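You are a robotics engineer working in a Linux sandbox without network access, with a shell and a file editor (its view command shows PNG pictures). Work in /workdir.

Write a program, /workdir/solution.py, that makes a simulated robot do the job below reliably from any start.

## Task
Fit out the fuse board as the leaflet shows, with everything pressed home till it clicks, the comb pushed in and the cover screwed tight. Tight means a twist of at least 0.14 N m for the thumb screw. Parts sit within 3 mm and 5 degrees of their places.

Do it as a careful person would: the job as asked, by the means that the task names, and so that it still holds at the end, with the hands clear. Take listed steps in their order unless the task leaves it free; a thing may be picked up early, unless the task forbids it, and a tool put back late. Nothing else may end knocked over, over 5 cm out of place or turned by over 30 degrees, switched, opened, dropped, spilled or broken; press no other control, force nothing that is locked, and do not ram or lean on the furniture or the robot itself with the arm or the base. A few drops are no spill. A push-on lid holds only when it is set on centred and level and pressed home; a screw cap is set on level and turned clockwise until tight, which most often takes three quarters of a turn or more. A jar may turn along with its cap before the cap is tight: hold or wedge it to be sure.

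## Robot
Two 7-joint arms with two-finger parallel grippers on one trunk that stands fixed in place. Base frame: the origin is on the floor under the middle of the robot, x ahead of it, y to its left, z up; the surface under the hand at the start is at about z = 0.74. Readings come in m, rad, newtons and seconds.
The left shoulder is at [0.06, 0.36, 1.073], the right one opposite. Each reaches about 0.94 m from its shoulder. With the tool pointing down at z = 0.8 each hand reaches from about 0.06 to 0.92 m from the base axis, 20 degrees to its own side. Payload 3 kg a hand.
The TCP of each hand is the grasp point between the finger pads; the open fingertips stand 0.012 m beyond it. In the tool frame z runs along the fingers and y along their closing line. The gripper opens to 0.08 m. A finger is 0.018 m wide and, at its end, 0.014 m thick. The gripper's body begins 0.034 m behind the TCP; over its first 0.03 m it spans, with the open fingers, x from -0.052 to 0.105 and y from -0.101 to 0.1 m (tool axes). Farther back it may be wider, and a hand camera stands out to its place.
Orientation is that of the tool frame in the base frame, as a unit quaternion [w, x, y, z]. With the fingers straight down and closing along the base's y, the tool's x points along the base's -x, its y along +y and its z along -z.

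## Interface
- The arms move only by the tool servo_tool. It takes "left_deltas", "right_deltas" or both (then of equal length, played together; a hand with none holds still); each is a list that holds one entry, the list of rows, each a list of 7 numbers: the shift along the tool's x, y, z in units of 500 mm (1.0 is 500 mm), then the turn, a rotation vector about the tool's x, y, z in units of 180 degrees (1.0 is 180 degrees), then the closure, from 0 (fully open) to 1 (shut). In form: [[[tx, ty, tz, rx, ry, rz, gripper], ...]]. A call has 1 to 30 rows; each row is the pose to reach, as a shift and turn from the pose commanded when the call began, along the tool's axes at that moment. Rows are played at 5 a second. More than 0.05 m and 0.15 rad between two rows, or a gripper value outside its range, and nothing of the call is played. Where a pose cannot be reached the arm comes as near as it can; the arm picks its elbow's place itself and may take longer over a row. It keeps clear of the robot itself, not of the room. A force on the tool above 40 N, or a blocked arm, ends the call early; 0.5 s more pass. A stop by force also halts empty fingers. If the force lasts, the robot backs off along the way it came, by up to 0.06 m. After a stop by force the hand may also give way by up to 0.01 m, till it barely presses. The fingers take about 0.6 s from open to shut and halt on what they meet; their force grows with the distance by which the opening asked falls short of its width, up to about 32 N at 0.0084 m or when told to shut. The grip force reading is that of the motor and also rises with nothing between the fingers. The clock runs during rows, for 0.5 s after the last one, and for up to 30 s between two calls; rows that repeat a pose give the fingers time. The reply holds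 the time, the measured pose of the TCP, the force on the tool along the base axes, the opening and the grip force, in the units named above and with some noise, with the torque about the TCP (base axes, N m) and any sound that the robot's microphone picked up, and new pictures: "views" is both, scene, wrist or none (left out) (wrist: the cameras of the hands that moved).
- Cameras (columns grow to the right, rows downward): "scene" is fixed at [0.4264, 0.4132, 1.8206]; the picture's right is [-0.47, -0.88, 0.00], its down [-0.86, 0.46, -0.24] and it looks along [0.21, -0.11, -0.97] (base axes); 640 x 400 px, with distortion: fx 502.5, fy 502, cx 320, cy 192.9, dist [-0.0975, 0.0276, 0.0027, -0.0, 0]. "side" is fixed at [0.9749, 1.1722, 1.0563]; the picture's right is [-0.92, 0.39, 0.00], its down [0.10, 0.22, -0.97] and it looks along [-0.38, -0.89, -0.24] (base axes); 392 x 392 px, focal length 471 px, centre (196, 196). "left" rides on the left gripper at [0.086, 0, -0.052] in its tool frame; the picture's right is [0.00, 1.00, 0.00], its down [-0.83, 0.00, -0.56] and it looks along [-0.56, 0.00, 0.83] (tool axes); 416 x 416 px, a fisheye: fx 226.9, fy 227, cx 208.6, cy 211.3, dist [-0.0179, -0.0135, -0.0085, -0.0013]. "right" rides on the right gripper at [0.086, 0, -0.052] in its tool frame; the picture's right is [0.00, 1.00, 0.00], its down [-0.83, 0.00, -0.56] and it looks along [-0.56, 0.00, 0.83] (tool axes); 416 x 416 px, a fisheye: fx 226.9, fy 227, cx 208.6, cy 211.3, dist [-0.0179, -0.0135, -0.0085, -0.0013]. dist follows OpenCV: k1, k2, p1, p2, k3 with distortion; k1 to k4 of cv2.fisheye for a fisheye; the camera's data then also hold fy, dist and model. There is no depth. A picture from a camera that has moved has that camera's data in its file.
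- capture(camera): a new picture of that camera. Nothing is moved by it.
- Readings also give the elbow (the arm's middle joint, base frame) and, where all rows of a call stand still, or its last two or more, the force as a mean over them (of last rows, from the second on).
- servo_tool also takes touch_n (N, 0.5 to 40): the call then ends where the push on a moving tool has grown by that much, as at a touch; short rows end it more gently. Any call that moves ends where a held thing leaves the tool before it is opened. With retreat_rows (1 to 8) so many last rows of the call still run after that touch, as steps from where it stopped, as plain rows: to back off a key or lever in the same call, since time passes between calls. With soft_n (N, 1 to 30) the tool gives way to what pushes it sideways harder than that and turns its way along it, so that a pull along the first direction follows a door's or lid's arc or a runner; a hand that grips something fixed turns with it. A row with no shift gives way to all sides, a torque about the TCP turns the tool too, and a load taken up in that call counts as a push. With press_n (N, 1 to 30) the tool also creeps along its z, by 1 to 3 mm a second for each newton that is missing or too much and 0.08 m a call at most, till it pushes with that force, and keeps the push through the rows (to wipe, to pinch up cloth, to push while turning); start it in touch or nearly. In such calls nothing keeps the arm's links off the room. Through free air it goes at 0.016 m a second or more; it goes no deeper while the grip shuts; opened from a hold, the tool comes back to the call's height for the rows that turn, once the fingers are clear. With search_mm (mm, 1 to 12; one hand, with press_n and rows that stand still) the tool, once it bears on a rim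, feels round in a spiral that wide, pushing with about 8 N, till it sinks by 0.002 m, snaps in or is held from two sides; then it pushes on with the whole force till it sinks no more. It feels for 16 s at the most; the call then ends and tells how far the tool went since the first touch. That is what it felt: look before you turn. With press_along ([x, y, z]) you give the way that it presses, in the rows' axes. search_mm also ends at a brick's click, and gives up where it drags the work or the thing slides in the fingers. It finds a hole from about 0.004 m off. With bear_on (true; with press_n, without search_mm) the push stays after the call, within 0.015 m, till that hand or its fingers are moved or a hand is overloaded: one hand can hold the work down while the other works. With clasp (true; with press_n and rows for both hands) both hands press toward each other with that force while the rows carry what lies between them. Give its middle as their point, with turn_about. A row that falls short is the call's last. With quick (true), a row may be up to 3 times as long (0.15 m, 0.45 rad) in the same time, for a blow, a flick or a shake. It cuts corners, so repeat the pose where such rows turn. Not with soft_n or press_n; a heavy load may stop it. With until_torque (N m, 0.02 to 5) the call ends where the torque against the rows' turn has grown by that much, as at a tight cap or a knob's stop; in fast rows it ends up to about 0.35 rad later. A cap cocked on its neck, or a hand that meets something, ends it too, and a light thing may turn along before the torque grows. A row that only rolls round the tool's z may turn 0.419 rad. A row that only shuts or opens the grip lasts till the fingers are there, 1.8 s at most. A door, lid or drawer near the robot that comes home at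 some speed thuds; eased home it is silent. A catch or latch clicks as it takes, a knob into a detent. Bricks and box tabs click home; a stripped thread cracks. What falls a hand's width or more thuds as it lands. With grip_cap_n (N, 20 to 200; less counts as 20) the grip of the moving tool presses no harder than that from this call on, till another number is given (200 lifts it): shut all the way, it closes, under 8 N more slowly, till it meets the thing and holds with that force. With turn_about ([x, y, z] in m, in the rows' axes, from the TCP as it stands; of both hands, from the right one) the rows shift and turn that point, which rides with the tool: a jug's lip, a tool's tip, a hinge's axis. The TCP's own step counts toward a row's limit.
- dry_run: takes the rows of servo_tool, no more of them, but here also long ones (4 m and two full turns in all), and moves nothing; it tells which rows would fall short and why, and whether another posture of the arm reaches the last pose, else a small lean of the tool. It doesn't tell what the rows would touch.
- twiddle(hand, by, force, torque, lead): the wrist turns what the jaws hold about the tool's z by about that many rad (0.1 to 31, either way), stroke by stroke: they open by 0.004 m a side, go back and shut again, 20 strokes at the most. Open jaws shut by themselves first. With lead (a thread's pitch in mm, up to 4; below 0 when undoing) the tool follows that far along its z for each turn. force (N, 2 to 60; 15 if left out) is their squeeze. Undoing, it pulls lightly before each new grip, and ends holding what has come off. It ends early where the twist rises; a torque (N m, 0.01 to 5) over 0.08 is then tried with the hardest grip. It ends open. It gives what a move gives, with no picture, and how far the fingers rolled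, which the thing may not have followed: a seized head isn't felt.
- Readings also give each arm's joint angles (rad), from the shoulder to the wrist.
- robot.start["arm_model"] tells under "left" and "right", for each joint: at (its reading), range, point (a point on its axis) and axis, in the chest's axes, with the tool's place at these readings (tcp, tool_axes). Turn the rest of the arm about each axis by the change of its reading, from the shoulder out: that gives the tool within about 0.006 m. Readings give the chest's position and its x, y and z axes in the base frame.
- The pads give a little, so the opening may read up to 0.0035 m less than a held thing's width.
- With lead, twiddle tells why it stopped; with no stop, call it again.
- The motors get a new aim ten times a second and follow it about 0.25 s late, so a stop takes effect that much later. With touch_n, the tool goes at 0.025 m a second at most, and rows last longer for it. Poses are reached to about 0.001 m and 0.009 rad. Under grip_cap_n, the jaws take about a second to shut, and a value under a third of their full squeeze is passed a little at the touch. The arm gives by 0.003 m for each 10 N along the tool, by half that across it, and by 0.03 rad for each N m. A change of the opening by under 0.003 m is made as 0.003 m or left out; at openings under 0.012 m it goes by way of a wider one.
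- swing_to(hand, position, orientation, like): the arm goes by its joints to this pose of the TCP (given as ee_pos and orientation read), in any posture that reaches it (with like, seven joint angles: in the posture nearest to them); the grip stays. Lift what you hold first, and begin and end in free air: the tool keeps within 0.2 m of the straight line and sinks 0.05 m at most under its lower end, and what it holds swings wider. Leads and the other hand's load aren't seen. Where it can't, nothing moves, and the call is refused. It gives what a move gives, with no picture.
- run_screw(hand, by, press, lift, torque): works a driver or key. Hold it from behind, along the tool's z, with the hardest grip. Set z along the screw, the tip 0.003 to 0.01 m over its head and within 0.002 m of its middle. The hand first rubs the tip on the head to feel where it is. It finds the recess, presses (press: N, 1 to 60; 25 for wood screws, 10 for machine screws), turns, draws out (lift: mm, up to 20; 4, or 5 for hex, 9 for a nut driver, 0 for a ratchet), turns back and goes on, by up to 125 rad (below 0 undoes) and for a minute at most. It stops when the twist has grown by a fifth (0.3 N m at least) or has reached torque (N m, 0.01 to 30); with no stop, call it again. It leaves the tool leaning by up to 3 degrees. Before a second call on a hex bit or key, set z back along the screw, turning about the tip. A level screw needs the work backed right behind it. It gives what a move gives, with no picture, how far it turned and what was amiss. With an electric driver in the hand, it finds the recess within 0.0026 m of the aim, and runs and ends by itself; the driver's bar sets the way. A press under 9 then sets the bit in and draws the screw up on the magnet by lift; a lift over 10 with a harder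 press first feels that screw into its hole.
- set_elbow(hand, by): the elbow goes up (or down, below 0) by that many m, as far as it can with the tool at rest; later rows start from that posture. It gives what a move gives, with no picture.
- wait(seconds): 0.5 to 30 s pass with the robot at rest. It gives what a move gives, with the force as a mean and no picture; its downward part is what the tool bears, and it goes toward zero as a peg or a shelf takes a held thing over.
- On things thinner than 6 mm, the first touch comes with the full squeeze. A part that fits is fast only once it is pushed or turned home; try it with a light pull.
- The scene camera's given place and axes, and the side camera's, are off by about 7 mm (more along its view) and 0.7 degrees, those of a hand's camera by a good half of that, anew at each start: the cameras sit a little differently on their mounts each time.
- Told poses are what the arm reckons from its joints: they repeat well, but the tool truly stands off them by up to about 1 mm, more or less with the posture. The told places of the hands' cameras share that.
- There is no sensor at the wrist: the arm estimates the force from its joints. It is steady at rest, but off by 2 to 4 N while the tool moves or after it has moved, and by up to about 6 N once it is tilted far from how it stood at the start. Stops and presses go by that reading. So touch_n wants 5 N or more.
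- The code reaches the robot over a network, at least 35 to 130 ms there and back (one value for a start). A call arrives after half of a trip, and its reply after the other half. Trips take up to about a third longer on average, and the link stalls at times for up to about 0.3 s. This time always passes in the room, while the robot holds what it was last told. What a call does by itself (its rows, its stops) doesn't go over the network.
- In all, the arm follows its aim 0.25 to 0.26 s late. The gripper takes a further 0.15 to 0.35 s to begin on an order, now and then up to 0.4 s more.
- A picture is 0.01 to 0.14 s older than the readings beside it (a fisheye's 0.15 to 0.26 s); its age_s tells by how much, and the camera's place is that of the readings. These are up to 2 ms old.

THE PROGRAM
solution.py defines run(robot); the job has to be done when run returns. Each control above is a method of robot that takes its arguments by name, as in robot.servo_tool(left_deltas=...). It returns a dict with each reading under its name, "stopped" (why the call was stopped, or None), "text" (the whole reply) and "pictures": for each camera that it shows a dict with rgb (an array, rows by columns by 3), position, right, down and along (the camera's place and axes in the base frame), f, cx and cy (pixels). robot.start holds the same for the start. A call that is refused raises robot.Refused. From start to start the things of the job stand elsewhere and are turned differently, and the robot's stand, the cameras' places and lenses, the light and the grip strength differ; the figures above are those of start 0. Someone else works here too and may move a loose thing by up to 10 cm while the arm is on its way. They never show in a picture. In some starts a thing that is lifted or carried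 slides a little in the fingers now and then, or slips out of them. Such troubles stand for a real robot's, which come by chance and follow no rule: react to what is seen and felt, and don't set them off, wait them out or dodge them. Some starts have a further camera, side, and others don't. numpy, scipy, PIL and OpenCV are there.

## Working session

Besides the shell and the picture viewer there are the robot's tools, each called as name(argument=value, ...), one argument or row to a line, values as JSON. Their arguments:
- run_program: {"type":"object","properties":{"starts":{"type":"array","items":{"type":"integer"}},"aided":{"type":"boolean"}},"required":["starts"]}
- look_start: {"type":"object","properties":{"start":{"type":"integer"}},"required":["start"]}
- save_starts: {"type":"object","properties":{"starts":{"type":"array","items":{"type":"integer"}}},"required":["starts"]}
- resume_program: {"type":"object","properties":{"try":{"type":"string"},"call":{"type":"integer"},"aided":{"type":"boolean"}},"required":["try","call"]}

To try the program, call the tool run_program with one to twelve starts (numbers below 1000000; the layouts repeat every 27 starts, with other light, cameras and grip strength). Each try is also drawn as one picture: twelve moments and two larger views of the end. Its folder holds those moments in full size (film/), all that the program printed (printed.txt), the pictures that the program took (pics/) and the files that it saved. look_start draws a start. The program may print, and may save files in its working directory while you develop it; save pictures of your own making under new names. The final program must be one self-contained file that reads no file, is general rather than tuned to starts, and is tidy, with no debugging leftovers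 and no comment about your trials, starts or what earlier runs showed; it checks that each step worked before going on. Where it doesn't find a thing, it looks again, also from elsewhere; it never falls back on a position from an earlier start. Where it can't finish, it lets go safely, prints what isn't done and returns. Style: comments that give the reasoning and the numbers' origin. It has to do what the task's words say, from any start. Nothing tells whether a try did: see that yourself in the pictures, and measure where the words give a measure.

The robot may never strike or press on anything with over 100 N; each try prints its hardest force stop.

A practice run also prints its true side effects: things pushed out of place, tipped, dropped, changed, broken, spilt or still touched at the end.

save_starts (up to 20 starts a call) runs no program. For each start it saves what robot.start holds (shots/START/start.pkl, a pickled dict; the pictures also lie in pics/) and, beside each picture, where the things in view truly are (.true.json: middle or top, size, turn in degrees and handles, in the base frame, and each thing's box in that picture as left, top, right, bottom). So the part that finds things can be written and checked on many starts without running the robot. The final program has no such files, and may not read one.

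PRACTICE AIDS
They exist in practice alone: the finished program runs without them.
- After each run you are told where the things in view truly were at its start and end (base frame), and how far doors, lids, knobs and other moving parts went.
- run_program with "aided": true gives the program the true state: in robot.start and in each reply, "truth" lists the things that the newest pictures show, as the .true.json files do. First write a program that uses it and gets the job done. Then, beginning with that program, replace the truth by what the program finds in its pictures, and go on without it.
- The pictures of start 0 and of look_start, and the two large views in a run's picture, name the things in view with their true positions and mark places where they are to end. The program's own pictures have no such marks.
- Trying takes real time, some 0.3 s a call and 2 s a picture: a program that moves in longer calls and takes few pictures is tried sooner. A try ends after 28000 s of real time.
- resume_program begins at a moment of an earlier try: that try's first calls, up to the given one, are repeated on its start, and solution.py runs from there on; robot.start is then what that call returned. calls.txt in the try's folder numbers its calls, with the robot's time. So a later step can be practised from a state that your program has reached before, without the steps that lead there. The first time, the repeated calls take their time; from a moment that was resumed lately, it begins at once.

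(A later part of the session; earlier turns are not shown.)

```bash
cd /workdir; cat src/60_arm.py; sed -n 1,230p src/20_shapes.py
```

```text
# --------------------------------------------------------------------------------------
# The arms.
# --------------------------------------------------------------------------------------

DOWN = spin(y=np.pi)  # the tool with its fingers straight down and its camera toward -x
LET_GO = 2.5 * MM  # each finger's way when it lets go


class Setback(Exception):
    """A step did not go as planned. The job looks again and carries on from what it sees."""


class NoWay(Setback):
    """A pose cannot be reached, and the arm has not moved."""


class Arm:
    def __init__(self, robot, side):
        self.robot, self.side = robot, side
        model = robot.start["arm_model"][side]
        chest = pose(robot.start["chest position"], np.transpose(robot.start["chest axes"]))
        self.points = apply(chest, model["point"])
        self.axes = unit(np.array(model["axis"]) @ chest[:3, :3].T)
        self.zero = np.array(model["at"])
        self.limits = np.transpose(model["range"])
        self.zero_pose = chest @ pose(model["tcp"], np.transpose(model["tool_axes"]))
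        self.closure = 0.0
        self.clicked = False  # a part has snapped in, and has not popped out again
        self.read(robot.start)

    def read(self, reply):
        def reading(name):
            return np.array(reply[f"{self.side}_{name}"])

        self.pose = pose(reading("ee_pos"), Rotation.from_quat(np.roll(reading("orientation"), -1)).as_matrix())
        self.joints, self.opening, self.force = reading("joint angles"), float(reading("opening")), reading("force")
        for sound in re.findall("snap|pop", " ".join(re.findall("heard:.*", reply["text"]))):
            self.clicked = sound == "snap"
        return reply["stopped"]

    def forward(self, joints):
        """The tool's pose, and a point and the direction of each joint's axis."""
        T, points, axes = np.eye(4), [], []
        turns = Rotation.from_rotvec(self.axes * (joints - self.zero)[:, None]).as_matrix()
        for point, axis, turn in zip(self.points, self.axes, turns):
            points.append(apply(T, point))
            axes.append(T[:3, :3] @ axis)
            T = T @ pose(point - turn @ point, turn)
        return T @ self.zero_pose, np.array(points), np.array(axes)

    def posture(self, goal):
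        """Joint angles for this pose with the elbow up, or None if a joint nears its limit."""
        reach = goal[:2, 3] - self.points[0, :2]
        bearing = np.arctan2(reach[1], reach[0])
        sense = self.axes[0, 2]
        upright = Rotation.align_vectors([-UP], [goal[:3, 2]])[0].as_matrix() @ goal[:3, :3]
        joints = np.array([sense * bearing, 0.3, 0, 2.0, 0, 0.85, sense * (bearing - heading(pose(turn=upright) @ DOWN))])
        for _ in range(25):
            T, points, axes = self.forward(joints)
            error = np.r_[goal[:3, 3] - T[:3, 3], 0.3 * turn_of(goal @ inverse(T))]
            if abs(error).max() < 0.3 * MM:
                middle = self.limits[:, 6].mean()
                joints[6] = middle + wrap(joints[6] - middle)
                inside = (joints > self.limits[0] + 0.08) & (joints < self.limits[1] - 0.08)
                # Below 0.55 rad the elbow is nearly stretched, and the arm loses its reach.
                return joints if inside.all() and joints[3] > 0.55 else None
            rates = np.c_[np.cross(axes, T[:3, 3] - points), 0.3 * axes].T * (1, 1, 0.3, 1, 1, 1, 1)
            step = rates.T @ np.linalg.solve(rates @ rates.T + 1e-4 * np.eye(6), error) * (1, 1, 0.3, 1, 1, 1, 1)
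            joints = joints + step / max(1, abs(step).max() / 0.4)
        return None

    def play(self, poses, **options):
        """Sends poses as rows, and returns why they stopped early, if they did.

        The rows count from the measured pose, which takes out any sag.
        """
        steps = [inverse(self.pose) @ T for T in poses]
        rows = [[*(D[:3, 3] / 0.5).tolist(), *(turn_of(D) / np.pi).tolist(), self.closure] for D in steps]
        stopped = self.read(self.robot.servo_tool(**{f"{self.side}_deltas": [rows]}, **options))
        if stopped and "left the tool" in stopped:
            self.grip(0)  # gives the fingers the time to show that they are empty
            raise Setback("the part has slipped out of the fingers")
        return stopped

    def follow(self, poses, stride=0.04, **options):
        """Goes through the poses in straight lines, `stride` a row. Returns why it stopped early."""
        rows, last = [], self.pose
        for T in poses:
            turn = turn_of(T @ inverse(last))
            count = int(max(np.linalg.norm(T[:3, 3] - last[:3, 3]) / stride, np.linalg.norm(turn) / 0.13)) + 1
            for share in np.arange(1, count + 1) / count:
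                rows.append(pose(last[:3, 3] + share * (T[:3, 3] - last[:3, 3]), (spin(*turn * share) @ last)[:3, :3]))
            last = T
        # The last pose is repeated so that the arm is at rest for readings and pictures. Calls
        # are kept to 20 rows: a row's turn, at most 0.13 rad each, cannot pass half a circle.
        rows.append(last)
        for first in range(0, len(rows), 20):
            stopped = self.play(rows[first:first + 20], **options)
            if stopped:
                return stopped
        return None

    def move(self, *poses, stride=0.04, **options):
        """A move through free air, which has to arrive."""
        stopped = self.follow(poses, stride, **options)
        distance, angle = apart(self.pose, poses[-1])
        if stopped or distance > 6 * MM or angle > 4 * DEG:
            raise Setback(stopped or f"the {self.side} arm fell short")

    def set_opening(self, opening):
        """The fingers go to this opening during the next move."""
        self.closure = float(np.clip(1 - opening / 0.08, 0, 1))

    def grip(self, opening):
        self.set_opening(opening)
        self.play([self.pose] * 2)

    def seize(self, width):
        """Shuts the fingers. If they do not meet a thing of that width, they open again."""
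        opening, self.clicked = self.opening, False
        self.grip(0)
        note("gripped", self.side, opening=self.opening * 1e3, width=width * 1e3, force=self.force)
        # The pads give by about a millimetre.
        if abs(self.opening + MM - width) > 3 * MM:
            self.grip(opening)
        return self.closure == 1

    def release(self):
        """Opens shut fingers just far enough to come free."""
        if self.closure == 1:
            self.grip(self.opening + MM + 2 * LET_GO)

    def press(self, force):
        """Pushes down that hard, and gives way sideways so that the work is not dragged along."""
        self.play([self.pose] * 8, press_n=force, press_along=(-self.pose[2, :3]).tolist(), soft_n=2)
        self.ease()

    def feel_round(self, width):
        """Feels for the opening that a part bears beside, in a spiral of that many millimetres."""
        self.play([self.pose] * 2, press_n=8, press_along=(-self.pose[2, :3]).tolist(), search_mm=width)
        self.ease()

    def wipe(self, step):
        """Makes a slow, level step while bearing on something with 6 N."""
        self.play([shift(*share * step) @ self.pose for share in np.linspace(-0.3, 1, 24).clip(0)],
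                  press_n=6, press_along=(-self.pose[2, :3]).tolist())

    def ease(self):
        """Takes back most of a push, so that the hand does not lunge. The arm gives 0.3 mm a newton."""
        self.play([shift(z=0.3 * MM * max(self.force[2] - 4, 0)) @ self.pose] * 2)

    def lift_elbow(self):
        """The arm picks its elbow's place itself, and lets it creep aside till a joint is at its limit."""
        if abs(self.joints[2]) > 0.7:
            with contextlib.suppress(self.robot.Refused):
                self.read(self.robot.set_elbow(hand=self.side, by=0.3))

    def twiddle(self, by, torque, pitch, force=15):
        """Turns a knob. Returns how far, and whether it came to a stop."""
        reply = self.robot.twiddle(hand=self.side, by=by, torque=torque, lead=pitch, force=force)
        stopped = self.read(reply)
        self.set_opening(self.opening)
        return reply["fingers rolled"], bool(re.search("rose to the torque|turns too hard", stopped or ""))

    def route(self, goal):
        """Poses on the straight line to the goal, turned the way that the joints can follow."""
        joints = self.posture(goal)
        if joints is None:
            raise NoWay("a pose is out of reach")
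        count = int(max(apart(self.pose, goal)[0] / 0.039, abs(joints - self.joints).max() / 0.11)) + 1
        return [pose(self.pose[:3, 3] + share * (goal[:3, 3] - self.pose[:3, 3]),
                     self.forward(self.joints + share * (joints - self.joints))[0][:3, :3])
                for share in np.arange(1, count) / count] + [goal]
# --------------------------------------------------------------------------------------
# Shapes: unions of painted convex solids, given in millimetres.
# --------------------------------------------------------------------------------------

# Median RGB of each material in the hand camera's pictures, once the bench's wood is scaled
# to its value here, and the spread of its warmth, greenness and brightness (see `tint`).
PAINTS = {
    "wood": ((120, 103, 80), (0.07, 0.025, 0.35)),
    "white": ((180, 181, 174), (0.05, 0.020, 0.33)),
    "case": ((103, 105, 106), (0.04, 0.020, 0.33)),
    "steel": ((89, 91, 90), (0.04, 0.020, 0.25)),
    "grey": ((71, 73, 75), (0.05, 0.020, 0.20)),
    "black": ((33, 33, 32), (0.09, 0.030, 0.28)),
    "blue": ((38, 67, 128), (0.35, 0.070, 0.30)),
    "green": ((44, 99, 59), (0.18, 0.180, 0.30)),
    "red": ((137, 40, 41), (0.25, 0.140, 0.28)),
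    "yellow": ((171, 128, 26), (0.45, 0.180, 0.28)),
    "orange": ((182, 85, 28), (0.30, 0.100, 0.30)),
    "copper": ((96, 55, 31), (0.20, 0.050, 0.35)),
    "brass": ((94, 81, 56), (0.28, 0.090, 0.33)),
    "block": ((118, 86, 58), (0.08, 0.030, 0.30)),
}
# These two may show any colour and any edge: print, or the glare on a black label or a knob's top.
PAINTS.update(paper=PAINTS["white"], gloss=((45, 45, 44), (0.09, 0.030, 0.5)))
PAINT = {name: i for i, name in enumerate(PAINTS)}
PRINTED = PAINT["paper"], PAINT["gloss"]
RGB, SPREAD = (np.array(column, np.float32) for column in zip(*PAINTS.values()))
LOG_RGB = np.log(RGB + 10)
NOTHING = -1


def prism(outline, axis, low, high, paint, sharp=True):
    """A convex counter-clockwise outline drawn out along an axis (0, 1 or 2).

    The outline is in the two axes that follow that axis. Without `sharp`, the outline stands
    for a round one, whose lengthwise edges only count where they form the silhouette.
    """
    a = np.asarray(outline, float) * MM
    b = np.roll(a, -1, 0)
    order = np.argsort([(axis + 1) % 3, (axis + 2) % 3, axis])

    def lift(flat, level):
        return np.c_[flat, np.full(len(flat), level)][:, order]

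    side = unit(np.c_[b[:, 1] - a[:, 1], a[:, 0] - b[:, 0]])
    normals = np.r_[lift(side, 0), [-np.eye(3)[axis], np.eye(3)[axis]]]
    offsets = np.r_[(side * a).sum(1), -low * MM, high * MM]
    starts = np.r_[lift(a, low * MM), lift(a, high * MM), lift(a, low * MM)]
    ends = np.r_[lift(b, low * MM), lift(b, high * MM), lift(a, high * MM)]
    if not sharp:
        starts, ends = starts[:-len(a)], ends[:-len(a)]
    return normals, offsets, starts, ends, PAINT[paint]


def block(xs, ys, zs, paint):
    (x0, x1), (y0, y1) = sorted(xs), sorted(ys)
    return prism([(x0, y0), (x1, y0), (x1, y1), (x0, y1)], 2, zs[0], zs[1], paint)


def disc(x, y, radius, zs, paint, sides=12):
    turns = (np.arange(sides) + 0.5) * 2 * np.pi / sides
    outline = (x, y) + radius / np.cos(np.pi / sides) * np.c_[np.cos(turns), np.sin(turns)]
    return prism(outline, 2, zs[0], zs[1], paint, sharp=False)


def shifted(solid, step):
    normals, offsets, starts, ends, paint = solid
    return normals, offsets + normals @ step, starts + step, ends + step, paint


def span(middle, width):
    return middle - width / 2, middle + width / 2


def inlay(level):
    """Heights of a thin solid that only repaints the face at this level."""
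    return level - 0.5, level + 0.01


class Shape:
    """Convex solids with points along the edges of their union. Later solids repaint.

    `mark` is the paint that tells the shape from others of the same form.
    """

    def __init__(self, solids, step=3.0, mark=None):
        self.solids, self.mark = solids, PAINT.get(mark)
        self.paints = np.array([s[4] for s in solids])
        # Solids with equally many faces are worked on together.
        sizes = np.array([len(s[1]) for s in solids])
        self.groups = [(members, *(np.array([solids[i][k] for i in members], np.float32) for k in (0, 1)))
                       for members in (np.flatnonzero(sizes == size) for size in np.unique(sizes))]
        starts = np.concatenate([s[2] for s in solids])
        ends = np.concatenate([s[3] for s in solids])
        self.corners = starts
        self.low, self.high = starts.min(0), starts.max(0)
        self.middle = (self.low + self.high) / 2
        self.radius = np.linalg.norm(self.high - self.middle)
        self.step = step * MM
        self.rounds = [s for s in solids if len(s[2]) < 3 * len(s[1]) - 6 and np.ptp(s[2][:, 2]) > self.step]

        lengths = np.linalg.norm(ends - starts, axis=1)
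        counts = np.where(lengths < 0.8 * MM, 0, np.maximum(1, lengths // self.step)).astype(int)
        edge = np.repeat(np.arange(len(counts)), counts)
        share = np.concatenate([(np.arange(n) + 0.5) / n for n in counts if n])
        points = starts[edge] + (ends - starts)[edge] * share[:, None]
        along = unit(ends - starts)[edge]
        # A true edge has air beside it, and either a crease or a change of paint.
        u = unit(np.cross(along, (0.31, 0.57, 0.76)))
        v = np.cross(along, u)
        ring = np.array([self.paint_at(points + 0.15 * MM * (np.cos(t) * u + np.sin(t) * v))
                         for t in np.arange(12) * np.pi / 6])
        air = (ring == NOTHING).sum(0)
        mixed = ring.max(0) != np.where(ring == NOTHING, 99, ring).min(0)
        keep = np.flatnonzero((air > 0) & ((abs(air - 6) > 1) | mixed))
        self.points, self.along = points[keep], along[keep]

    def edges(self, eye):
        """Points on the edges, and their directions. Round solids add the flanks where they turn from the eye."""
        points = [self.points]
        for normals, offsets, starts, _, _ in self.rounds:
            facing = (normals @ eye > offsets)[:-2]
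            heights = np.arange(self.step / 2, np.ptp(starts[:, 2]), self.step)[:, None, None]
            points.append((starts[np.flatnonzero(facing != np.roll(facing, 1))] + heights * UP).reshape(-1, 3))
        points = np.concatenate(points)
        return points, np.r_[self.along, np.tile(UP, (len(points) - len(self.along), 1))]

    def skin(self):
        """Points all over the outside, their paints, and the sides from which they show."""
        found = []
        step = np.clip(self.radius / 25, 1 * MM, 4 * MM)
        for axis, side in itertools.product(range(3), (-1, 1)):
            ranges = [np.arange(a + step / 2, b, step) for a, b in zip(self.low, self.high)]
            ranges[axis] = self.middle[axis:axis + 1]
            facing = side * np.eye(3)[axis]
            eye = self.middle + 5 * facing
            rays = unit(np.stack(np.meshgrid(*ranges), -1).reshape(-1, 3) - eye)
            depth, paint = self.cast(eye, rays)
            hit = paint != NOTHING
            found.append((eye + rays[hit] * depth[hit, None], paint[hit], np.tile(facing, (hit.sum(), 1))))
        order = np.random.default_rng(0).permutation(sum(len(f[0]) for f in found))
        return [np.concatenate(column)[order] for column in zip(*found)]

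    def distances(self, points):
        """A lower bound of each point's distance from each solid; below zero inside it."""
        points = np.ascontiguousarray(points.T, np.float32)
        result = np.empty((len(self.solids), points.shape[1]), np.float32)
        for members, normals, offsets in self.groups:
            result[members] = (normals @ points - offsets[..., None]).max(1)
        return result

    def paint_at(self, points):
        """The paint at each point (in the shape's frame), NOTHING in the air."""
        inside = self.distances(points)[::-1] <= 0
        return np.where(inside.any(0), self.paints[::-1][inside.argmax(0)], NOTHING)

    def cast(self, origin, rays):
        """Depth and paint of the first solid that each ray meets (in the shape's frame)."""
        rays = np.ascontiguousarray(rays.T, np.float32)
        nearness, paints = np.zeros(rays.shape[1], np.float32), np.full(rays.shape[1], NOTHING)
        for normals, offsets, _, _, paint in self.solids:
            # In terms of 1 / depth, a ray is inside a solid from the last face that looks at
            # the origin to the first one that does not.
            room = offsets - normals @ origin + 1e-9
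            slopes = np.float32(normals / room[:, None]) @ rays
            enter, leave = slopes[room < 0].min(0, initial=1e4), slopes[room > 0].max(0, initial=0)
            wins = np.flatnonzero(enter > np.maximum(leave, nearness))
            nearness[wins], paints[wins] = enter[wins], paint
        return np.where(nearness > 0, 1 / (nearness + 1e-9), np.inf), paints


def cast(things, origin, rays):
    """Depth, paint and index of the nearest of several (shape, pose) along each ray."""
    depth = np.full(len(rays), np.inf)
    paint = np.full(len(rays), NOTHING)
    owner = np.full(len(rays), -1)
    for i, (shape, T) in enumerate(things):
        to_middle = apply(T, shape.middle) - origin
        tangent = to_middle @ to_middle - shape.radius ** 2
        near = np.flatnonzero(rays @ to_middle > (np.sqrt(tangent) if tangent > 0 else -np.inf))
        if len(near):
            d, p = shape.cast(apply(inverse(T), origin), rays[near] @ T[:3, :3])
            wins = d < depth[near]
            near = near[wins]
            depth[near], paint[near], owner[near] = d[wins], p[wins], i
    return depth, paint, owner


class Relief:
    """The heights of several (shape, pose) over the bench, each grown sideways by a gap.

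    The hand comes down and goes up along the vertical, so this map tells where it has room.
    """

    STEP = 0.5 * MM
    LOW, SIZE = np.array([-0.2, -0.7]), 4000  # two metres square, well past the arm's reach

    def __init__(self, things, gap):
        self.heights = np.zeros((self.SIZE, self.SIZE), np.float32)
        slabs = [slab for shape, T in things for solid in shape.solids for slab in self.slabs(solid, T)]
        for top, points in sorted(slabs, key=lambda slab: slab[0]):
            outline = cv2.convexHull(np.rint((points[:, :2] - self.LOW) / self.STEP).astype(np.int32))
            cv2.fillConvexPoly(self.heights, outline, top - BENCH)
            cv2.polylines(self.heights, [outline], True, top - BENCH, round(2 * gap / self.STEP))

    @staticmethod
    def slabs(solid, T):
        """(height, corners) of a solid: in one piece if its top is level, else in steps of 2 mm."""
        a, b = apply(T, solid[2]), apply(T, solid[3])
        if (solid[0] @ T[2, :3]).max() > 0.999:
            yield a[:, 2].max(), a
            return
        for level in np.arange(a[:, 2].min(), a[:, 2].max(), 2 * MM):
            share = np.clip((level - a[:, 2:]) / (b[:, 2:] - a[:, 2:] + 1e-12), 0, 1)
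            points = np.r_[a, a + share * (b - a)]
            yield min(level + 2 * MM, a[:, 2].max()), points[points[:, 2] > level - 1e-6]

    def cells(self, offsets):
        return np.rint(offsets[:, :2] / self.STEP).astype(np.int32) @ (1, self.SIZE)

    def at(self, places):
        return self.heights.take(self.cells(places[:, :2] - self.LOW), mode="clip")

    def headroom(self, shape, axes, places):
        """For a shape with these axes at each of the places: how far it is above the relief."""
        points, _, facing = shape.skin
        points = np.r_[points[facing @ axes[2] < -0.1], shape.points, shape.corners] @ axes.T
        below = self.heights.take(self.cells(places[:, :2] - self.LOW)[:, None] + self.cells(points), mode="clip")
        return (np.float32(points[:, 2]) - below).min(1) + places[:, 2] - BENCH
```

```bash
cd /workdir; cat dev/off.py dev/mk.py dev/m6.py dev/m1.py dev/dbg.py; cat /tmp/ed.py; ls /tmp/*.py | head -50
```

```text
# offline helpers
import sys,glob,json,pickle,time
for _f in sorted(glob.glob('/workdir/src/[1-8]*.py')): exec(compile(open(_f).read(),_f,'exec'))
STATE=''
exec(open('/workdir/dev/dbg.py').read())
import builtins; print=builtins.print
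def out(line,show=False):
    if VERBOSE: builtins.print(line)
VERBOSE=False
def snap(*a,**k): pass
def keep(*a): pass
sys.path.insert(0,'/workdir/dev')
from mont import mont
STARTS=[0,1,2,3,4,5,8,11,13,16,17,21]
class Fake:
    Refused=KeyError
    def __init__(s,n=0): s.start=pickle.load(open(f'/workdir/shots/{n}/start.pkl','rb'))
def job_from(path):
    st=pickle.load(open(path,'rb')); r=Fake(); r.start={**r.start,**st['start'],'pictures':{'left':{**st['pic'],'rgb':np.zeros((416,416,3))}}}
    job=Job(r); load_state(job,st)
    V=[View(job.camera,dict(rgb=v['rgb'],position=v['told'][:3,3],right=v['told'][:3,0],down=v['told'][:3,1],along=v['told'][:3,2]),[(hand_shape(round(v['opening']/MM),False),v['tool'])]) for v in st.get('views',[])]
    return job,V,st
def draw(view,things,others=(),k=2):
    im=cv2.resize(view.rgb[...,::-1].astype(np.uint8),None,fx=k,fy=k,interpolation=cv2.INTER_CUBIC)
    for i,(s,T) in enumerate(things):
        e=Edges(view,s,T,things[:i]+things[i+1:]+list(others))
        if not len(e.points): continue
        o,w,_=e.measure(T,2)
        for p,oo,ww in zip(view.camera.pixels(apply(inverse(view.pose)@T,e.points)),o,w):
            cv2.circle(im,tuple(int(x) for x in ((p+.5)*k-.5)*8),5,(0,255,0) if ww>.2 and abs(oo)<1 else (255,0,255),-1,cv2.LINE_AA,3)
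    return im[::-1,::-1].copy()
def pic_views(d,cam,first=0,last=9999,opening=80):
    """views from a run's pics folder"""
    V=[]
    for f in sorted(glob.glob(f'{d}/pics/*_left.json'),key=lambda x:int(x.split('/')[-1].split('_')[0])):
        n=int(f.split('/')[-1].split('_')[0])
        if not first<=n<=last: continue
        j=json.load(open(f)); j['rgb']=cv2.imread(f[:-5]+'.png')[...,::-1]
        told=pose(j['position'],np.transpose([j['right'],j['down'],j['along']]))
        seat=pose((0.086,0,-0.052),np.transpose([[0,1,0],[-0.829,0,-0.559],[-0.559,0,0.829]]))
        v=View(cam,j,[(hand_shape(opening,False),told@inverse(seat))]); v.n=n; V.append(v)
    return V
import sys,glob,base64,zlib,pickle
# mk.py main.py [run_start state]
txt=''.join(open(f).read() for f in sorted(glob.glob('src/[1-8]*.py')))+open('dev/dbg.py').read()
st=''
if len(sys.argv)>2:
    d=glob.glob(f'runs/{sys.argv[2]}*')[0]; raw=open(f'{d}/state_{sys.argv[3]}.pkl','rb').read(); st=base64.b64encode(zlib.compress(raw)).decode()
    n=pickle.loads(raw)['n']; calls=open(f'{d}/calls.txt').read().split('\n'); print(d,'state at',n,[c for c in calls if c and abs(int(c.split()[0])-n)<2])
txt+=f'STATE={st!r}\n'+open(sys.argv[1]).read()
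open('solution.py','w').write(txt); compile(txt,'s','exec')
def setup(job):
    global STEPS; STEPS=40
    def tighten(screw): note('skip tighten')
    if SKIP: job.tighten=tighten
    seed=int(abs(np.array(job.robot.start['left_ee_pos'])@[1e4,1e5,1e6]))+SALT
    rng=np.random.default_rng(seed)
    todo=set(rng.permutation(list(GROUP))[:COUNT].tolist()); note('GROUP',sorted(todo))
    job.last=max(todo) if CUT else 99
    early={k for k in sorted(todo) if rng.uniform()<EARLY}
    arm=job.arm; follow=arm.follow; step=job.step
    def stepping(part):
        if job.parts.index(part)>job.last: raise KeyboardInterrupt
        step(part)
    job.step=stepping
    def dropping(poses,*a,**k):
        part=job.held
        if part and job.parts.index(part) in todo and len(poses)>3:
            lifting=poses[-1][2,3]-arm.pose[2,3]>0.05 and np.linalg.norm((poses[-1]-arm.pose)[:2,3])<0.16 and apart(poses[-1],arm.pose)[1]<0.01
            if lifting and job.parts.index(part) not in early: return follow(poses,*a,**k)
            todo.discard(job.parts.index(part))
            share=rng.uniform(0.5,1.1) if lifting else rng.uniform(0.15,1.3)
            way=list(poses[:int(len(poses)*min(share,1))]) or [arm.pose]
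            servo=job.robot.servo_tool
            def opening(left_deltas):
                rows=left_deltas[0]
                if len(rows)<20 or rows[-1]==rows[-2]:
                    rows=rows+[list(rows[-1])]
                    for row in rows[-3:]: row[6]=max(0,1-(arm.opening+0.012)/0.08)
                return servo(left_deltas=[rows])
            job.robot.servo_tool=opening
            try: follow(way)
            finally: del job.robot.servo_tool
            note('DROP',part.name,'lift' if lifting else 'carry',box=mm(inverse(job.box.pose)@arm.pose@job.in_hand)[:3].round())
            arm.grip(0); raise Setback('dropped')
        return follow(poses,*a,**k)
    arm.follow=dropping
SKIP=True; EARLY=0.3
GROUP=range(12,20); COUNT=7; CUT=True; SALT=0
def setup(job): pass

# ---- development only
import pickle, time, traceback, base64, zlib, builtins
np.set_printoptions(precision=1, suppress=True, linewidth=220)
class Dbg: robot=None; truth=[]; n=0; k=0; clock=0; log=None; t0=time.time(); snaps=True; part=''
def mm(T): return np.r_[T[:3,3]*1e3, turn_of(T)/DEG].round(1)
def out(line,show=False):
    if Dbg.log is None: Dbg.log=open('log.txt','w')
    Dbg.log.write(line+'\n'); Dbg.log.flush()
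    if show: builtins.print(line)
def print(*a): Dbg.sb=getattr(Dbg,'sb',0)+1; out(f'#{Dbg.n} !! '+' '.join(map(str,a)).replace('Setback: the ','').replace('Setback: ','')[:900],a[0]=='END')
def note(*a,show=False,save=None,**k):
    out(f'#{Dbg.n} '+' '.join(map(str,a))+' '+' '.join(f'{n}={round(float(v),2) if isinstance(v,(float,np.floating)) else v}' for n,v in k.items()),show)
    if save: save_state(save,str(sum(p.home for p in save.parts)))
def snap(views,shape,T,others=(),count=1,k=2):
    for view in views[-count:]:
        im=cv2.resize(view.rgb[...,::-1].astype(np.uint8),None,fx=k,fy=k,interpolation=cv2.INTER_CUBIC)
        e=Edges(view,shape,T,others)
        if len(e.points):
            o,w,_=e.measure(T,2)
            for p,oo,ww in zip(view.camera.pixels(apply(inverse(view.pose)@T,e.points)),o,w):
                cv2.circle(im,tuple(int(x) for x in ((p+.5)*k-.5)*8),5,(0,255,0) if ww>.2 and abs(oo)<1 else (255,0,255),-1,cv2.LINE_AA,3)
        Dbg.k+=1; cv2.imwrite(f'fit_{Dbg.n:04d}_{Dbg.k:03d}.jpg',im[::-1,::-1],[cv2.IMWRITE_JPEG_QUALITY,85])
def keep(job,views,point):
    st=state_of(job); st['views']=[dict(rgb=v.rgb.astype(np.uint8),told=v.told,tool=v.body[0][1],opening=job.arm.opening) for v in views]; st['point']=point; st['truth']=Dbg.truth
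    pickle.dump(st,open(f'review_{Dbg.n:04d}.pkl','wb'))
class Spy:
    def __init__(s,robot): s.r=robot; s.start=robot.start; s.Refused=robot.Refused; Dbg.truth=robot.start.get('truth',[])
    def __getattr__(s,name):
        f=getattr(s.r,name)
        def call(**k):
            r=f(**k); Dbg.n+=1
            if r.get('pictures') and 'truth' in r: Dbg.truth=r['truth']
            if 'clock' in r:
                Dbg.clock=r['clock']
                side='right' if 'right_deltas' in k or k.get('hand')=='right' else 'left'
                extra=[l[:150] for l in r['text'].split('\n') if l and not l.startswith(('left_','right_','chest','left j','right j','clock','stops so far'))]
                extra=[l.replace('the force on the tool changed by as much as was asked','TOUCH')[:(36 if 'changed by' in l else 110)].replace('stopped in row','row').replace('(left hand)','') for l in extra]
                out(f"   {Dbg.n} {name[:5]} {side[0]} t{r['clock']:.0f} {' '.join(f'{a}={b}' for a,b in k.items() if 'deltas' not in a and a not in ('press_along','hand','soft_n'))} p{np.array(r[side+'_ee_pos'])*1e3} f{np.array(r.get(side+'_mean force',r[side+'_force']))} o{r[side+'_opening']*1e3:.1f} j{np.array(r[side+'_joint angles'])[[2,4,6]]} {extra or ''}")
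            return r
        return call
def state_of(job):
    return dict(start={k:v for k,v in job.robot.start.items() if k in ('arm_model','chest position','chest axes')},pic={k:v for k,v in job.robot.start['pictures']['left'].items() if k in ('f','fy','cx','cy','dist')},n=Dbg.n,err=job.camera.error,gain=job.camera.gain,bench=None if job.bench is None else dict(job.bench.__dict__),
      things=[(t.pose,t.guess,getattr(t,'home',None)) for t in (job.box,job.leaflet,job.rack,*job.parts)],closure=job.arm.closure,held=job.parts.index(job.held) if job.held else None,in_hand=job.in_hand,lent=job.parts.index(job.lent) if job.lent else None,in_helper=job.in_helper)
def save_state(job,name):
    pickle.dump(state_of(job),open(f'state_{name}.pkl','wb')); note('STATE',name,real=time.time()-Dbg.t0)
def load_state(job,st):
    Dbg.n=st['n']; job.camera.error=st['err']; job.camera.gain=st['gain']; job.arm.closure=st['closure']
    job.bench=Bench.__new__(Bench); job.bench.__dict__.update(st['bench'])
    for t,(T,l,h) in zip((job.box,job.leaflet,job.rack,*job.parts),st['things']):
        t.pose,t.guess=T,(l if np.ndim(l)!=1 else shift(*(l-t.shape.middle)))
        if h: t.join_box()
    if st['held'] is not None: job.held,job.in_hand=job.parts[st['held']],st['in_hand']
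def make_job(robot):
    spy=Spy(robot); st=pickle.loads(zlib.decompress(base64.b64decode(STATE))) if STATE else None
    if st: spy.start={**robot.start,**st['start'],'pictures':{'left':{**st['pic'],'rgb':np.zeros((416,416,3))}}}
    job=Job(spy)
    if st: load_state(job,st)
    return job
def run(robot):
    job=make_job(robot)
    try:
        setup(job); job.work(); job.stand_clear()
    except KeyboardInterrupt: print('END','cut OK',f'real {time.time()-Dbg.t0:.0f} setbacks',getattr(Dbg,'sb',0)); return
    except Exception: print(traceback.format_exc()[-900:].replace('\n',' | '))
    left=[p.name for p in job.parts if not p.home]
    print('END', left[:1], f'real {time.time()-Dbg.t0:.0f} setbacks',getattr(Dbg,'sb',0))
def sub(p,a,b,n=1):
    s=open(p).read(); assert s.count(a)>=1,(p,a); open(p,'w').write(s.replace(a,b) if n==0 else s.replace(a,b,n))
def between(p,a,b,new):
    s=open(p).read(); i=s.index(a); j=len(s) if b is None else s.index(b,i); open(p,'w').write(s[:i]+new+s[j:])
/tmp/b1.py
/tmp/b2.py
/tmp/b3.py
/tmp/c1.py
/tmp/c2.py
/tmp/e1.py
/tmp/e2.py
/tmp/e3.py
/tmp/e4.py
/tmp/e5.py
/tmp/ed.py
/tmp/f1.py
/tmp/h1.py
/tmp/h2.py
/tmp/h3.py
/tmp/h4.py
/tmp/h5.py
/tmp/hv.py
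/tmp/mem.py
/tmp/p1.py
/tmp/p2.py
/tmp/q.py
/tmp/q2.py
/tmp/r6.py
/tmp/s1.py
/tmp/s2.py
/tmp/s3.py
/tmp/t.py
/tmp/tc.py
/tmp/v.py
/tmp/v1.py
```

```bash
cd /workdir; cp -r src /tmp/src_ctx_d; ls runs/036_start14/*.pkl | tr '\n' ' '; echo; ls runs/036_start1/review*.pkl | tr '\n' ' '; echo;  ls runs/036_start9/review*.pkl | tr '\n' ' '; echo;  ls runs/036_start3/review*.pkl | tr '\n' ' '; echo; grep -n "DROP\|drag\|plan" runs/036_start14/log.txt | tail -12 | cut -c1-200
```

```text
runs/036_start14/review_0305.pkl runs/036_start14/review_0371.pkl runs/036_start14/review_0438.pkl runs/036_start14/review_0485.pkl runs/036_start14/review_0521.pkl runs/036_start14/review_0554.pkl runs/036_start14/review_0576.pkl runs/036_start14/review_0602.pkl runs/036_start14/review_0609.pkl runs/036_start14/review_0616.pkl runs/036_start14/review_0623.pkl runs/036_start14/review_0630.pkl runs/036_start14/review_0637.pkl runs/036_start14/review_0644.pkl runs/036_start14/review_0651.pkl runs/036_start14/review_0658.pkl runs/036_start14/review_0665.pkl runs/036_start14/review_0672.pkl runs/036_start14/review_0679.pkl runs/036_start14/review_0686.pkl runs/036_start14/review_0693.pkl runs/036_start14/review_0700.pkl runs/036_start14/review_0707.pkl runs/036_start14/review_0714.pkl runs/036_start14/review_0721.pkl runs/036_start14/review_0728.pkl runs/036_start14/review_0735.pkl runs/036_start14/state_1.pkl runs/036_start14/state_10.pkl runs/036_start14/state_11.pkl runs/036_start14/state_12.pkl runs/036_start14/state_13.pkl runs/036_start14/state_14.pkl runs/036_start14/state_15.pkl runs/036_start14/state_16.pkl runs/036_start14/state_17.pkl runs/036_start14/state_18.pkl runs/036_start14/state_19.pkl runs/036_start14/state_2.pkl runs/036_start14/state_3.pkl runs/036_start14/state_4.pkl runs/036_start14/state_5.pkl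 runs/036_start14/state_6.pkl runs/036_start14/state_7.pkl runs/036_start14/state_8.pkl runs/036_start14/state_9.pkl 
runs/036_start1/review_0189.pkl runs/036_start1/review_0341.pkl runs/036_start1/review_0377.pkl runs/036_start1/review_0393.pkl runs/036_start1/review_0446.pkl runs/036_start1/review_0492.pkl runs/036_start1/review_0526.pkl runs/036_start1/review_0562.pkl runs/036_start1/review_0574.pkl runs/036_start1/review_0597.pkl runs/036_start1/review_0616.pkl runs/036_start1/review_0635.pkl runs/036_start1/review_0654.pkl runs/036_start1/review_0673.pkl runs/036_start1/review_0696.pkl runs/036_start1/review_0716.pkl runs/036_start1/review_0738.pkl runs/036_start1/review_0758.pkl runs/036_start1/review_0779.pkl runs/036_start1/review_0800.pkl 
runs/036_start9/review_0081.pkl runs/036_start9/review_0111.pkl runs/036_start9/review_0164.pkl runs/036_start9/review_0374.pkl runs/036_start9/review_0444.pkl runs/036_start9/review_0479.pkl runs/036_start9/review_0489.pkl runs/036_start9/review_0499.pkl runs/036_start9/review_0509.pkl runs/036_start9/review_0519.pkl runs/036_start9/review_0530.pkl runs/036_start9/review_0541.pkl runs/036_start9/review_0551.pkl runs/036_start9/review_0562.pkl runs/036_start9/review_0573.pkl runs/036_start9/review_0584.pkl runs/036_start9/review_0596.pkl runs/036_start9/review_0606.pkl runs/036_start9/review_0616.pkl runs/036_start9/review_0626.pkl runs/036_start9/review_0637.pkl runs/036_start9/review_0647.pkl runs/036_start9/review_0658.pkl runs/036_start9/review_0669.pkl 
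runs/036_start3/review_0092.pkl runs/036_start3/review_0108.pkl runs/036_start3/review_0118.pkl runs/036_start3/review_0129.pkl runs/036_start3/review_0164.pkl runs/036_start3/review_0417.pkl runs/036_start3/review_0426.pkl runs/036_start3/review_0435.pkl runs/036_start3/review_0445.pkl runs/036_start3/review_0455.pkl runs/036_start3/review_0465.pkl runs/036_start3/review_0475.pkl runs/036_start3/review_0486.pkl runs/036_start3/review_0498.pkl runs/036_start3/review_0508.pkl runs/036_start3/review_0520.pkl runs/036_start3/review_0532.pkl runs/036_start3/review_0542.pkl runs/036_start3/review_0606.pkl runs/036_start3/review_0636.pkl 
1019:#693 plan thumb screw 4 hold=None
1020:#693 drag thumb screw 4 tool=None step=None room=-inf
1027:#700 plan thumb screw 4 hold=None
1028:#700 drag thumb screw 4 tool=None step=None room=-inf
1035:#707 plan thumb screw 4 hold=None
1036:#707 drag thumb screw 4 tool=None step=None room=-inf
1043:#714 plan thumb screw 4 hold=None
1044:#714 drag thumb screw 4 tool=None step=None room=-inf
1051:#721 plan thumb screw 4 hold=None
1052:#721 drag thumb screw 4 tool=None step=None room=-inf
1059:#728 plan thumb screw 4 hold=None
1060:#728 drag thumb screw 4 tool=None step=None room=-inf
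```

```bash
cd /workdir; cat src/50_search.py
```

```text
# --------------------------------------------------------------------------------------
# Finding things. A pose is good when it explains pixels that the known things do not.
# --------------------------------------------------------------------------------------

EDGE = len(PAINTS)  # an edge in the picture is treated like one more paint
FACES = [spin(), spin(x=np.pi), spin(x=np.pi / 2), spin(x=-np.pi / 2), spin(y=np.pi / 2), spin(y=-np.pi / 2)]


def slants(count):
    """Turns that bring evenly spread sides of a thing to the top (a Fibonacci spiral)."""
    return [spin(y=np.arccos(1 - 2 * (k + 0.5) / count)) @ spin(z=2.39996 * k) for k in range(count)]


def look_alikes(shape):
    """The quarter and half turns about its bulk after which a shape fills about the same room."""
    size, middle = shape.high - shape.low, shift(*shape.skin[0].mean(0))
    turns = [face @ spin(z=k * np.pi / 2) for face in FACES for k in range(4)]
    return [middle @ turn @ inverse(middle) for turn in turns
            if np.linalg.norm(abs(turn[:3, :3]) @ size - size) < 0.3 * np.linalg.norm(size)]


def balance(camera, views):
    """Sets the camera's gains so that the bench's wood, the warmest third of the room, looks usual."""
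    rgb = np.concatenate([v.smooth[v.sight()[::2, ::2].ravel() > 1][::3] for v in views])
    colour = tint(rgb)
    lit = colour[:, 2] > np.percentile(colour[:, 2], 25)
    warm = lit & (colour[:, 0] > np.percentile(colour[lit, 0], 65))
    for _ in range(4):
        warm = (abs(colour - np.median(colour[warm], 0)) < (0.08, 0.04, 0.5)).all(1)
    # From high up the hand shades the bench less, and the wood looks a tenth brighter.
    camera.gain = 1.1 * RGB[PAINT["wood"]] / np.median(rgb[warm], 0)


class Layer:
    """One view on the coarse grid, with what the known things should look like in it."""

    def __init__(self, view):
        self.view, self.pose = view, view.pose
        self.eye = self.pose[:3, 3]
        self.rays = view.camera.grid_rays @ self.pose[:3, :3].T
        self.match = view.match()
        self.edges, self.fresh = view.edginess(), np.ones(len(self.rays))
        self.sight = view.sight()[::2, ::2].ravel()
        self.depth = (self.eye[2] - BENCH + 4 * MM) / np.maximum(-self.rays[:, 2], 1e-3)
        self.explained = self.match[PAINT["wood"]].copy()

    def explain(self, shape, T):
        depth, paint, _ = cast([(shape, T)], self.eye, self.rays)
        near = np.flatnonzero(depth < self.depth)
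        printed = np.isin(paint[near], PRINTED)
        self.depth[near], self.explained[near] = depth[near], np.maximum(self.match[paint[near], near], printed)
        # The thing's own edges and print are no sign of another thing.
        index, distance = self.lookup(apply(T, shape.points))
        known = np.zeros((self.view.camera.coarse,) * 2, np.uint8)
        known.flat[np.r_[near[printed], index[distance < self.depth[index] + 6 * MM]]] = 1
        self.fresh[cv2.dilate(known, np.ones((3, 3))).ravel() > 0] = 0.2

    def lookup(self, points):
        """The coarse pixel of each point, and its distance: endless where it is out of sight."""
        camera = self.view.camera
        local = apply(inverse(self.pose).astype(np.float32), points)
        pixels = np.clip(camera.pixels(local) / 2 + 0.5, 0, camera.coarse - 1).astype(np.int32)
        index = pixels[..., 1] * camera.coarse + pixels[..., 0]
        distance = np.sqrt(np.einsum("...k,...k", local, local))
        return index, np.where(distance < self.sight[index], distance, np.inf)

    def news(self, paint):
        """How much better this paint explains each pixel than the known things do."""
        return self.edges * self.fresh if paint == EDGE else self.match[paint] - 0.7 * self.explained


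class Bench:
    """A map of the bench top around the box: where the pictures show wood at its height."""

    STEP, SIZE = 10 * MM, 120

    def __init__(self, search, box):
        size = self.SIZE, self.SIZE
        self.low = box[:2, 3] - self.STEP * self.SIZE / 2
        cells = np.indices(size).reshape(2, -1).T * self.STEP + self.low
        self.points = np.c_[cells, np.full(len(cells), BENCH)]
        wood, bright_wood, seen = np.zeros((3, len(cells)))
        for layer in search.layers:
            index, distance = layer.lookup(self.points)
            shows = distance < np.minimum(layer.depth[index], 0.8)
            # Parts of the floor have the wood's hue, but only half its brightness.
            bright = (tint(layer.view.smooth[index] * layer.view.camera.gain)[:, 2] - 4.2) / 0.3
            wood += shows * layer.match[PAINT["wood"], index]
            bright_wood += shows * layer.match[PAINT["wood"], index] * bright.clip(0, 1)
            seen += shows
        wood, bright_wood, seen = (a.reshape(size) for a in (wood, bright_wood, seen))
        slopes = np.stack(np.gradient(bright_wood / (seen + 1e-9)), -1) * ndimage.binary_erosion(seen)[..., None]

        def edge(bearing):
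            """The line across this bearing where the wood ends most clearly: for how many cells, and how far off."""
            outward = spin(z=bearing * DEG)[:2, 0]
            lines = np.rint((cells - box[:2, 3]) @ outward / self.STEP).astype(int).clip(0)
            drops = np.convolve(np.bincount(lines, -slopes.reshape(-1, 2) @ outward), (0.5, 1, 0.5), "same")
            drops[:15] = 0  # nearer than the box's corners
            return (drops.max(), drops.argmax() * self.STEP) if drops.max() > 15 else (0, 1)

        # The top is a rectangle; a side that shows no edge runs on out of reach.
        edges = np.array([edge(bearing) for bearing in range(360)]).reshape(4, 90, 2)
        yaw = edges[..., 0].sum(0).argmax()
        ahead, behind = edges[:, yaw, 1].reshape(2, 2)
        self.frame = shift(*box[:3, 3]) @ spin(z=yaw * DEG) @ shift(*(ahead - behind) / 2)
        self.halves = (ahead + behind) / 2
        # What the known things hide is bare once they are gone. Closing takes out splashes of paint.
        bare = ndimage.binary_closing(wood >= 0.55 * seen, iterations=2)
        self.room = np.minimum(ndimage.distance_transform_edt(bare).ravel() * self.STEP, self.margin(self.points))

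    def margin(self, points):
        """How far inside the bench's edge each point is."""
        offsets = (points[..., :2] - self.frame[:2, 3]) @ self.frame[:2, :2]
        return (self.halves - abs(offsets)).min(-1)


class Search:
    """Looks for things in a set of pictures, given the (shape, pose) of those already known."""

    def __init__(self, views, known=()):
        self.layers = [Layer(view) for view in views]
        self.known = []
        for shape, T in known:
            self.explain(shape, T)

    def explain(self, shape, T):
        self.known.append((shape, T))
        for layer in self.layers:
            layer.explain(shape, T)

    def nearest(self, shape, T, count=5):
        """The layers that show most of this shape from closest by."""
        points = apply(T, shape.skin[0][:30])
        nearness = np.array([np.mean(1 / layer.lookup(points)[1]) for layer in self.layers])
        return [self.layers[i] for i in np.argsort(-nearness)[:count] if nearness[i] > 0.7]

    def shows(self, shape, T):
        """Whether at least two of the pictures have a good part of this shape in plain view."""
        points = apply(T, shape.skin[0][:100])
        lookups = [(layer, *layer.lookup(points)) for layer in self.layers]
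        return sum(np.mean(distance < np.minimum(layer.depth[index], 0.45)) > 0.6
                   for layer, index, distance in lookups) > 1

    def set_region(self, middle, reach, height, step, floor=BENCH):
        """Lays a grid of voxels over a level square, and notes where each one shows."""
        self.low, self.step = np.array([*(middle[:2] - reach), floor]), step
        self.counts = np.ceil(np.array([2 * reach, 2 * reach, height]) / step).astype(int)
        voxels = np.indices(self.counts[::-1], np.float32).reshape(3, -1)[::-1].T * np.float32(step) + np.float32(self.low)
        self.shown = []
        for layer in self.layers:
            # Slice by slice, and in short numbers, to spare the memory.
            index, distance = map(np.concatenate, zip(*map(layer.lookup, np.split(voxels, self.counts[2]))))
            seen = distance < 0.65
            self.shown.append((seen, index[seen].astype(np.uint16), distance[seen].astype(np.float16)))

    def volumes(self, paints):
        """Per paint, the news at each voxel: the mean over the views, near ones counting more."""
        sums = np.zeros((len(paints), self.counts.prod()), np.float32)
        total = np.full(self.counts.prod(), 0.5, np.float32)
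        for layer, (seen, index, distance) in zip(self.layers, self.shown):
            seen, index, distance = np.flatnonzero(seen), index.astype(int), distance.astype(np.float32)
            weight = (distance < np.float32(layer.depth + self.step)[index]) / distance
            total[seen] += weight
            for row, paint in zip(sums, paints):
                row[seen] += weight * layer.news(paint)[index]
        return dict(zip(paints, (sums / total).reshape(-1, *self.counts[::-1])))

    def template(self, shape, slant):
        """(paint, weight of each point, points about the shape's middle) for a slanted shape."""
        points, paints, facing = shape.skin
        shows = facing @ slant[2, :3] > -0.5
        shares = np.bincount(paints[shows]) / shows.sum()
        weights = np.sqrt(shares) * (shares > 0.01)
        groups = [(p, weights[p] / weights.sum(), points[shows & (paints == p)][:int(15 + 50 * shares[p])])
                  for p in np.flatnonzero(weights)]
        # Without air around it, a shape would fit anywhere inside a larger thing of its colour.
        around = shape.points + 2.5 * self.step * unit((shape.points - shape.middle))
        around = around[shape.distances(around).min(0) > self.step]
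        groups += [(shares.argmax(), -0.6, around[::len(around) // 50 + 1]),
                   (EDGE, 0.4, shape.points[::len(shape.points) // 50 + 1])]
        return [(p, w / len(points), (points - shape.middle) @ slant[:3, :3].T) for p, w, points in groups]

    def guesses(self, shape, slants, levels, allowed, count, crowd):
        """The best few poses by the voxels' news, for all turns about the vertical."""
        step, found = self.step, []
        templates = [self.template(shape, slant) for slant in slants]
        volumes = self.volumes(sorted({group[0] for template in templates for group in template}))
        pad = int(np.linalg.norm(shape.high - shape.middle) / step) + 3
        nx, ny, nz = self.counts
        tallest = max(np.ptp(shape.corners @ slant[2, :3]) for slant in slants)
        more = max(0, int(tallest / step) + 4 + levels - nz)
        padded = {p: np.pad(v, ((0, more), (pad, pad), (pad, pad))) for p, v in volumes.items()}
        xs, ys = np.meshgrid(*(self.low[k] + step * np.arange(self.counts[k]) for k in (0, 1)))
        forbidden = np.where(allowed(np.dstack([xs, ys, np.full_like(xs, BENCH)])), 0, -9).astype(np.float32)
        turns = 18 if len(slants) > 40 else int(np.clip(4 * shape.radius / step, 24, 72))
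        for slant, template in zip(slants, templates):
            height = -((shape.corners - shape.middle) @ slant[2, :3]).min()
            for yaw in np.arange(turns) * 2 * np.pi / turns:
                turn = spin(z=yaw)
                score = np.tile(forbidden, (levels, 1, 1))
                for paint, weight, points in template:
                    cells = np.rint((apply(turn, points) + height * UP) / step).astype(int) + (pad, pad, 0)
                    score += weight * sum(padded[paint][z:z + levels, y:y + ny, x:x + nx]
                                          for x, y, z in np.maximum(cells, 0).tolist())
                for _ in range(4):
                    z, y, x = np.unravel_index(score.argmax(), score.shape)
                    middle = self.low + step * np.array([x, y, z]) + height * UP
                    found.append((score[z, y, x], shift(*middle) @ turn @ slant @ shift(*-shape.middle)))
                    score[:, max(y - pad // 2, 0):y + pad // 2 + 1, max(x - pad // 2, 0):x + pad // 2 + 1] = -9
        # No single place may take up all the guesses, and nothing hangs in the air.
        chosen, middles = [], np.zeros((0, 3))
        below = Relief(self.known, step) if levels > 1 else None
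        for score, T in sorted(found, key=lambda f: -f[0]):
            middle = apply(T, shape.middle)
            neighbours = (np.linalg.norm(middles - middle, axis=1) < shape.radius).sum()
            if (len(chosen) < count and score > -4 and neighbours < count / crowd
                    and (not below or below.headroom(shape, T[:3, :3], T[None, :3, 3])[0] < 2.5 * step)):
                chosen.append(T)
                middles = np.r_[middles, [middle]]
        return chosen

    def colour_gain(self, shape, T):
        """How much of its outline the shape explains anew, and whether its mark fits (0 to 1).

        Small coloured patches tell the parts apart, so they count for more than their area.
        """
        gains, areas = np.zeros((2, len(PAINTS)))
        marked, marks, surroundings = 0.4 * 2, 2, [np.zeros(4)]
        main = np.bincount(shape.skin[1]).argmax()
        for layer in self.nearest(shape, T):
            depth, paint, _ = cast([(shape, T)], layer.eye, layer.rays)
            covered = np.flatnonzero(depth < layer.sight)
            shown = covered[depth[covered] < layer.depth[covered] + 2 * MM]
            match = layer.match[paint[shown], shown]
            weight = depth[shown]
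            areas += np.bincount(paint[covered], depth[covered], len(PAINTS))
            gains += np.bincount(paint[shown], weight * (match - 0.7 * layer.explained[shown]), len(PAINTS))
            # A narrow strip of the mark's colour is blurred into its neighbours, and counts for little.
            inner = cv2.blur(np.float32(paint == shape.mark).reshape(layer.view.camera.coarse, -1), (3, 3)).ravel()[shown] ** 4
            marked, marks = marked + inner @ match, marks + inner.sum()
            outline = (depth < layer.sight).reshape(layer.view.camera.coarse, -1).astype(np.uint8)
            ring = (cv2.dilate(outline, np.ones((7, 7))) > cv2.dilate(outline, np.ones((3, 3)))).ravel()
            ring = np.flatnonzero(ring & (layer.sight > 1))
            surroundings.append(np.maximum(layer.match[main, ring] - layer.explained[ring], 0))
        weights = np.sqrt(areas) + 1e-9
        gain = (gains / weights).sum() / weights.sum() - 0.7 * np.concatenate(surroundings).mean()
        return gain, min(1, marked / marks / 0.4)

    def edge_marks(self, shape, T):
        """For each visible edge point: how well a picture shows it, and whether that is news (both 0 to 1)."""
        marks = [np.zeros((2, 0))]
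        for layer in self.nearest(shape, T):
            edges = Edges(layer.view, shape, T, self.known)
            if len(edges.points):
                offset, weight, _ = edges.measure(T, 2)
                marks.append([weight * np.exp(-offset ** 2), layer.fresh[layer.lookup(apply(T, edges.points))[0]]])
        return np.concatenate(marks, 1)

    def edge_support(self, shape, T):
        """The share of the shape's visible edges that the pictures show within a pixel."""
        shown = self.edge_marks(shape, T)[0]
        return shown.sum() / (len(shown) + 5)

    def gap(self, shape, T):
        """How far the shape hangs above the bench and the known things; below zero, how deep it is in them."""
        points = apply(T, shape.points)
        gaps = [points[:, 2].min() - BENCH]
        for other, X in self.known:
            gaps += [other.distances(apply(inverse(X), points)).min(), shape.distances(apply(inverse(T) @ X, other.skin[0])).min()]
        return min(gaps)

    def refine(self, shape, T, slack, reaches=(6, 4, 3, 2, 1.5)):
        views = [layer.view for layer in self.nearest(shape, T)]
        return fit(shape, T, views, self.known, slack, reaches=reaches)

    def polish(self, shape, T, axes, frame=None):
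        """Shifts and turns the shape in ever smaller steps for as long as its colours fit better.

        The axes (0 to 2 shift, 3 to 5 turn) are those of `frame`, as in `fit`.
        """
        best = np.prod(self.colour_gain(shape, T))
        for size in shape.radius * np.array([0.16, 0.08, 0.04, 0.02]):
            for axis, sign in itertools.product(axes * 2, (-1, 1)):
                change = np.eye(6)[axis] * sign * size
                for _ in range(4):
                    pivot = shift(*apply(T, shape.middle)) if frame is None else frame
                    moved = pivot @ pose(change[:3], change[3:] / shape.radius) @ inverse(pivot) @ T
                    gain = np.prod(self.colour_gain(shape, moved))
                    if gain <= best:
                        break
                    best, T = gain, moved
        return T

    def merit(self, shape, T):
        gain, marked = self.colour_gain(shape, T)
        return (gain + self.edge_support(shape, T)) * marked

    def evidence(self, shape, poses):
        """For comparing poses by their edges. As a share, the support would favour a pose that hides
        its edges. Here each point counts by how far it beats chance, 0.3."""
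        marks = [self.edge_marks(shape, T) for T in poses]
        return np.array([(shown - 0.3) @ fresh for shown, fresh in marks]) / (max(m.shape[1] for m in marks) + 5)

    def worths(self, shape, poses):
        """The merits of poses that are to be compared."""
        gains, marked = np.transpose([self.colour_gain(shape, T) for T in poses])
        return (gains + 0.3 + self.evidence(shape, poses)) * marked

    def relocate(self, shape, T):
        """The merit and the pose of a shape that is expected within a few millimetres of T."""
        near = self.refine(shape, T, LYING)
        if self.edge_support(shape, near) < 0.5:
            far = self.refine(shape, T, LYING, (16, 12, 9, 6, 4, 3, 2, 1.5))
            near = max(near, far, key=lambda X: self.edge_support(shape, X))
        return self.merit(shape, near), near

    def find(self, shape, slants, allowed, levels=1, count=4):
        """The merit and the pose of the best place for this shape, of so many guesses that are fitted.

        With one level it lies on the region's floor; with more, it may be up to that many voxels above.
        """
        guesses = self.guesses(shape, slants, levels, allowed, 40 * min(levels, 3), 4 if levels == 1 else 2)
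        guesses.sort(key=lambda T: -np.prod(self.colour_gain(shape, T)))
        slack, axes = (LYING, [0, 1, 5]) if levels == 1 else (LOOSE, [0, 1, 2, 3, 4, 5])

        def fitted(poses):
            return [T for T in (self.refine(shape, T, slack) for T in poses) if allowed(apply(T, shape.middle))]

        found = [pose()] + fitted(guesses[:count])
        if max(self.merit(shape, T) for T in found) < 1:
            # In doubt, the first guesses get a better fit, and the best one of each other place its chance.
            middles = np.array([apply(T, shape.middle) for T in guesses])
            elsewhere = [T for k, T in enumerate(guesses)
                         if k >= count and np.linalg.norm(middles[:k] - middles[k], axis=1).min() > shape.radius]
            found += fitted([self.polish(shape, T, axes) for T in guesses[:2]] + elsewhere[:4])
        T = found[self.worths(shape, found).argmax()]
        return self.merit(shape, T), T
```

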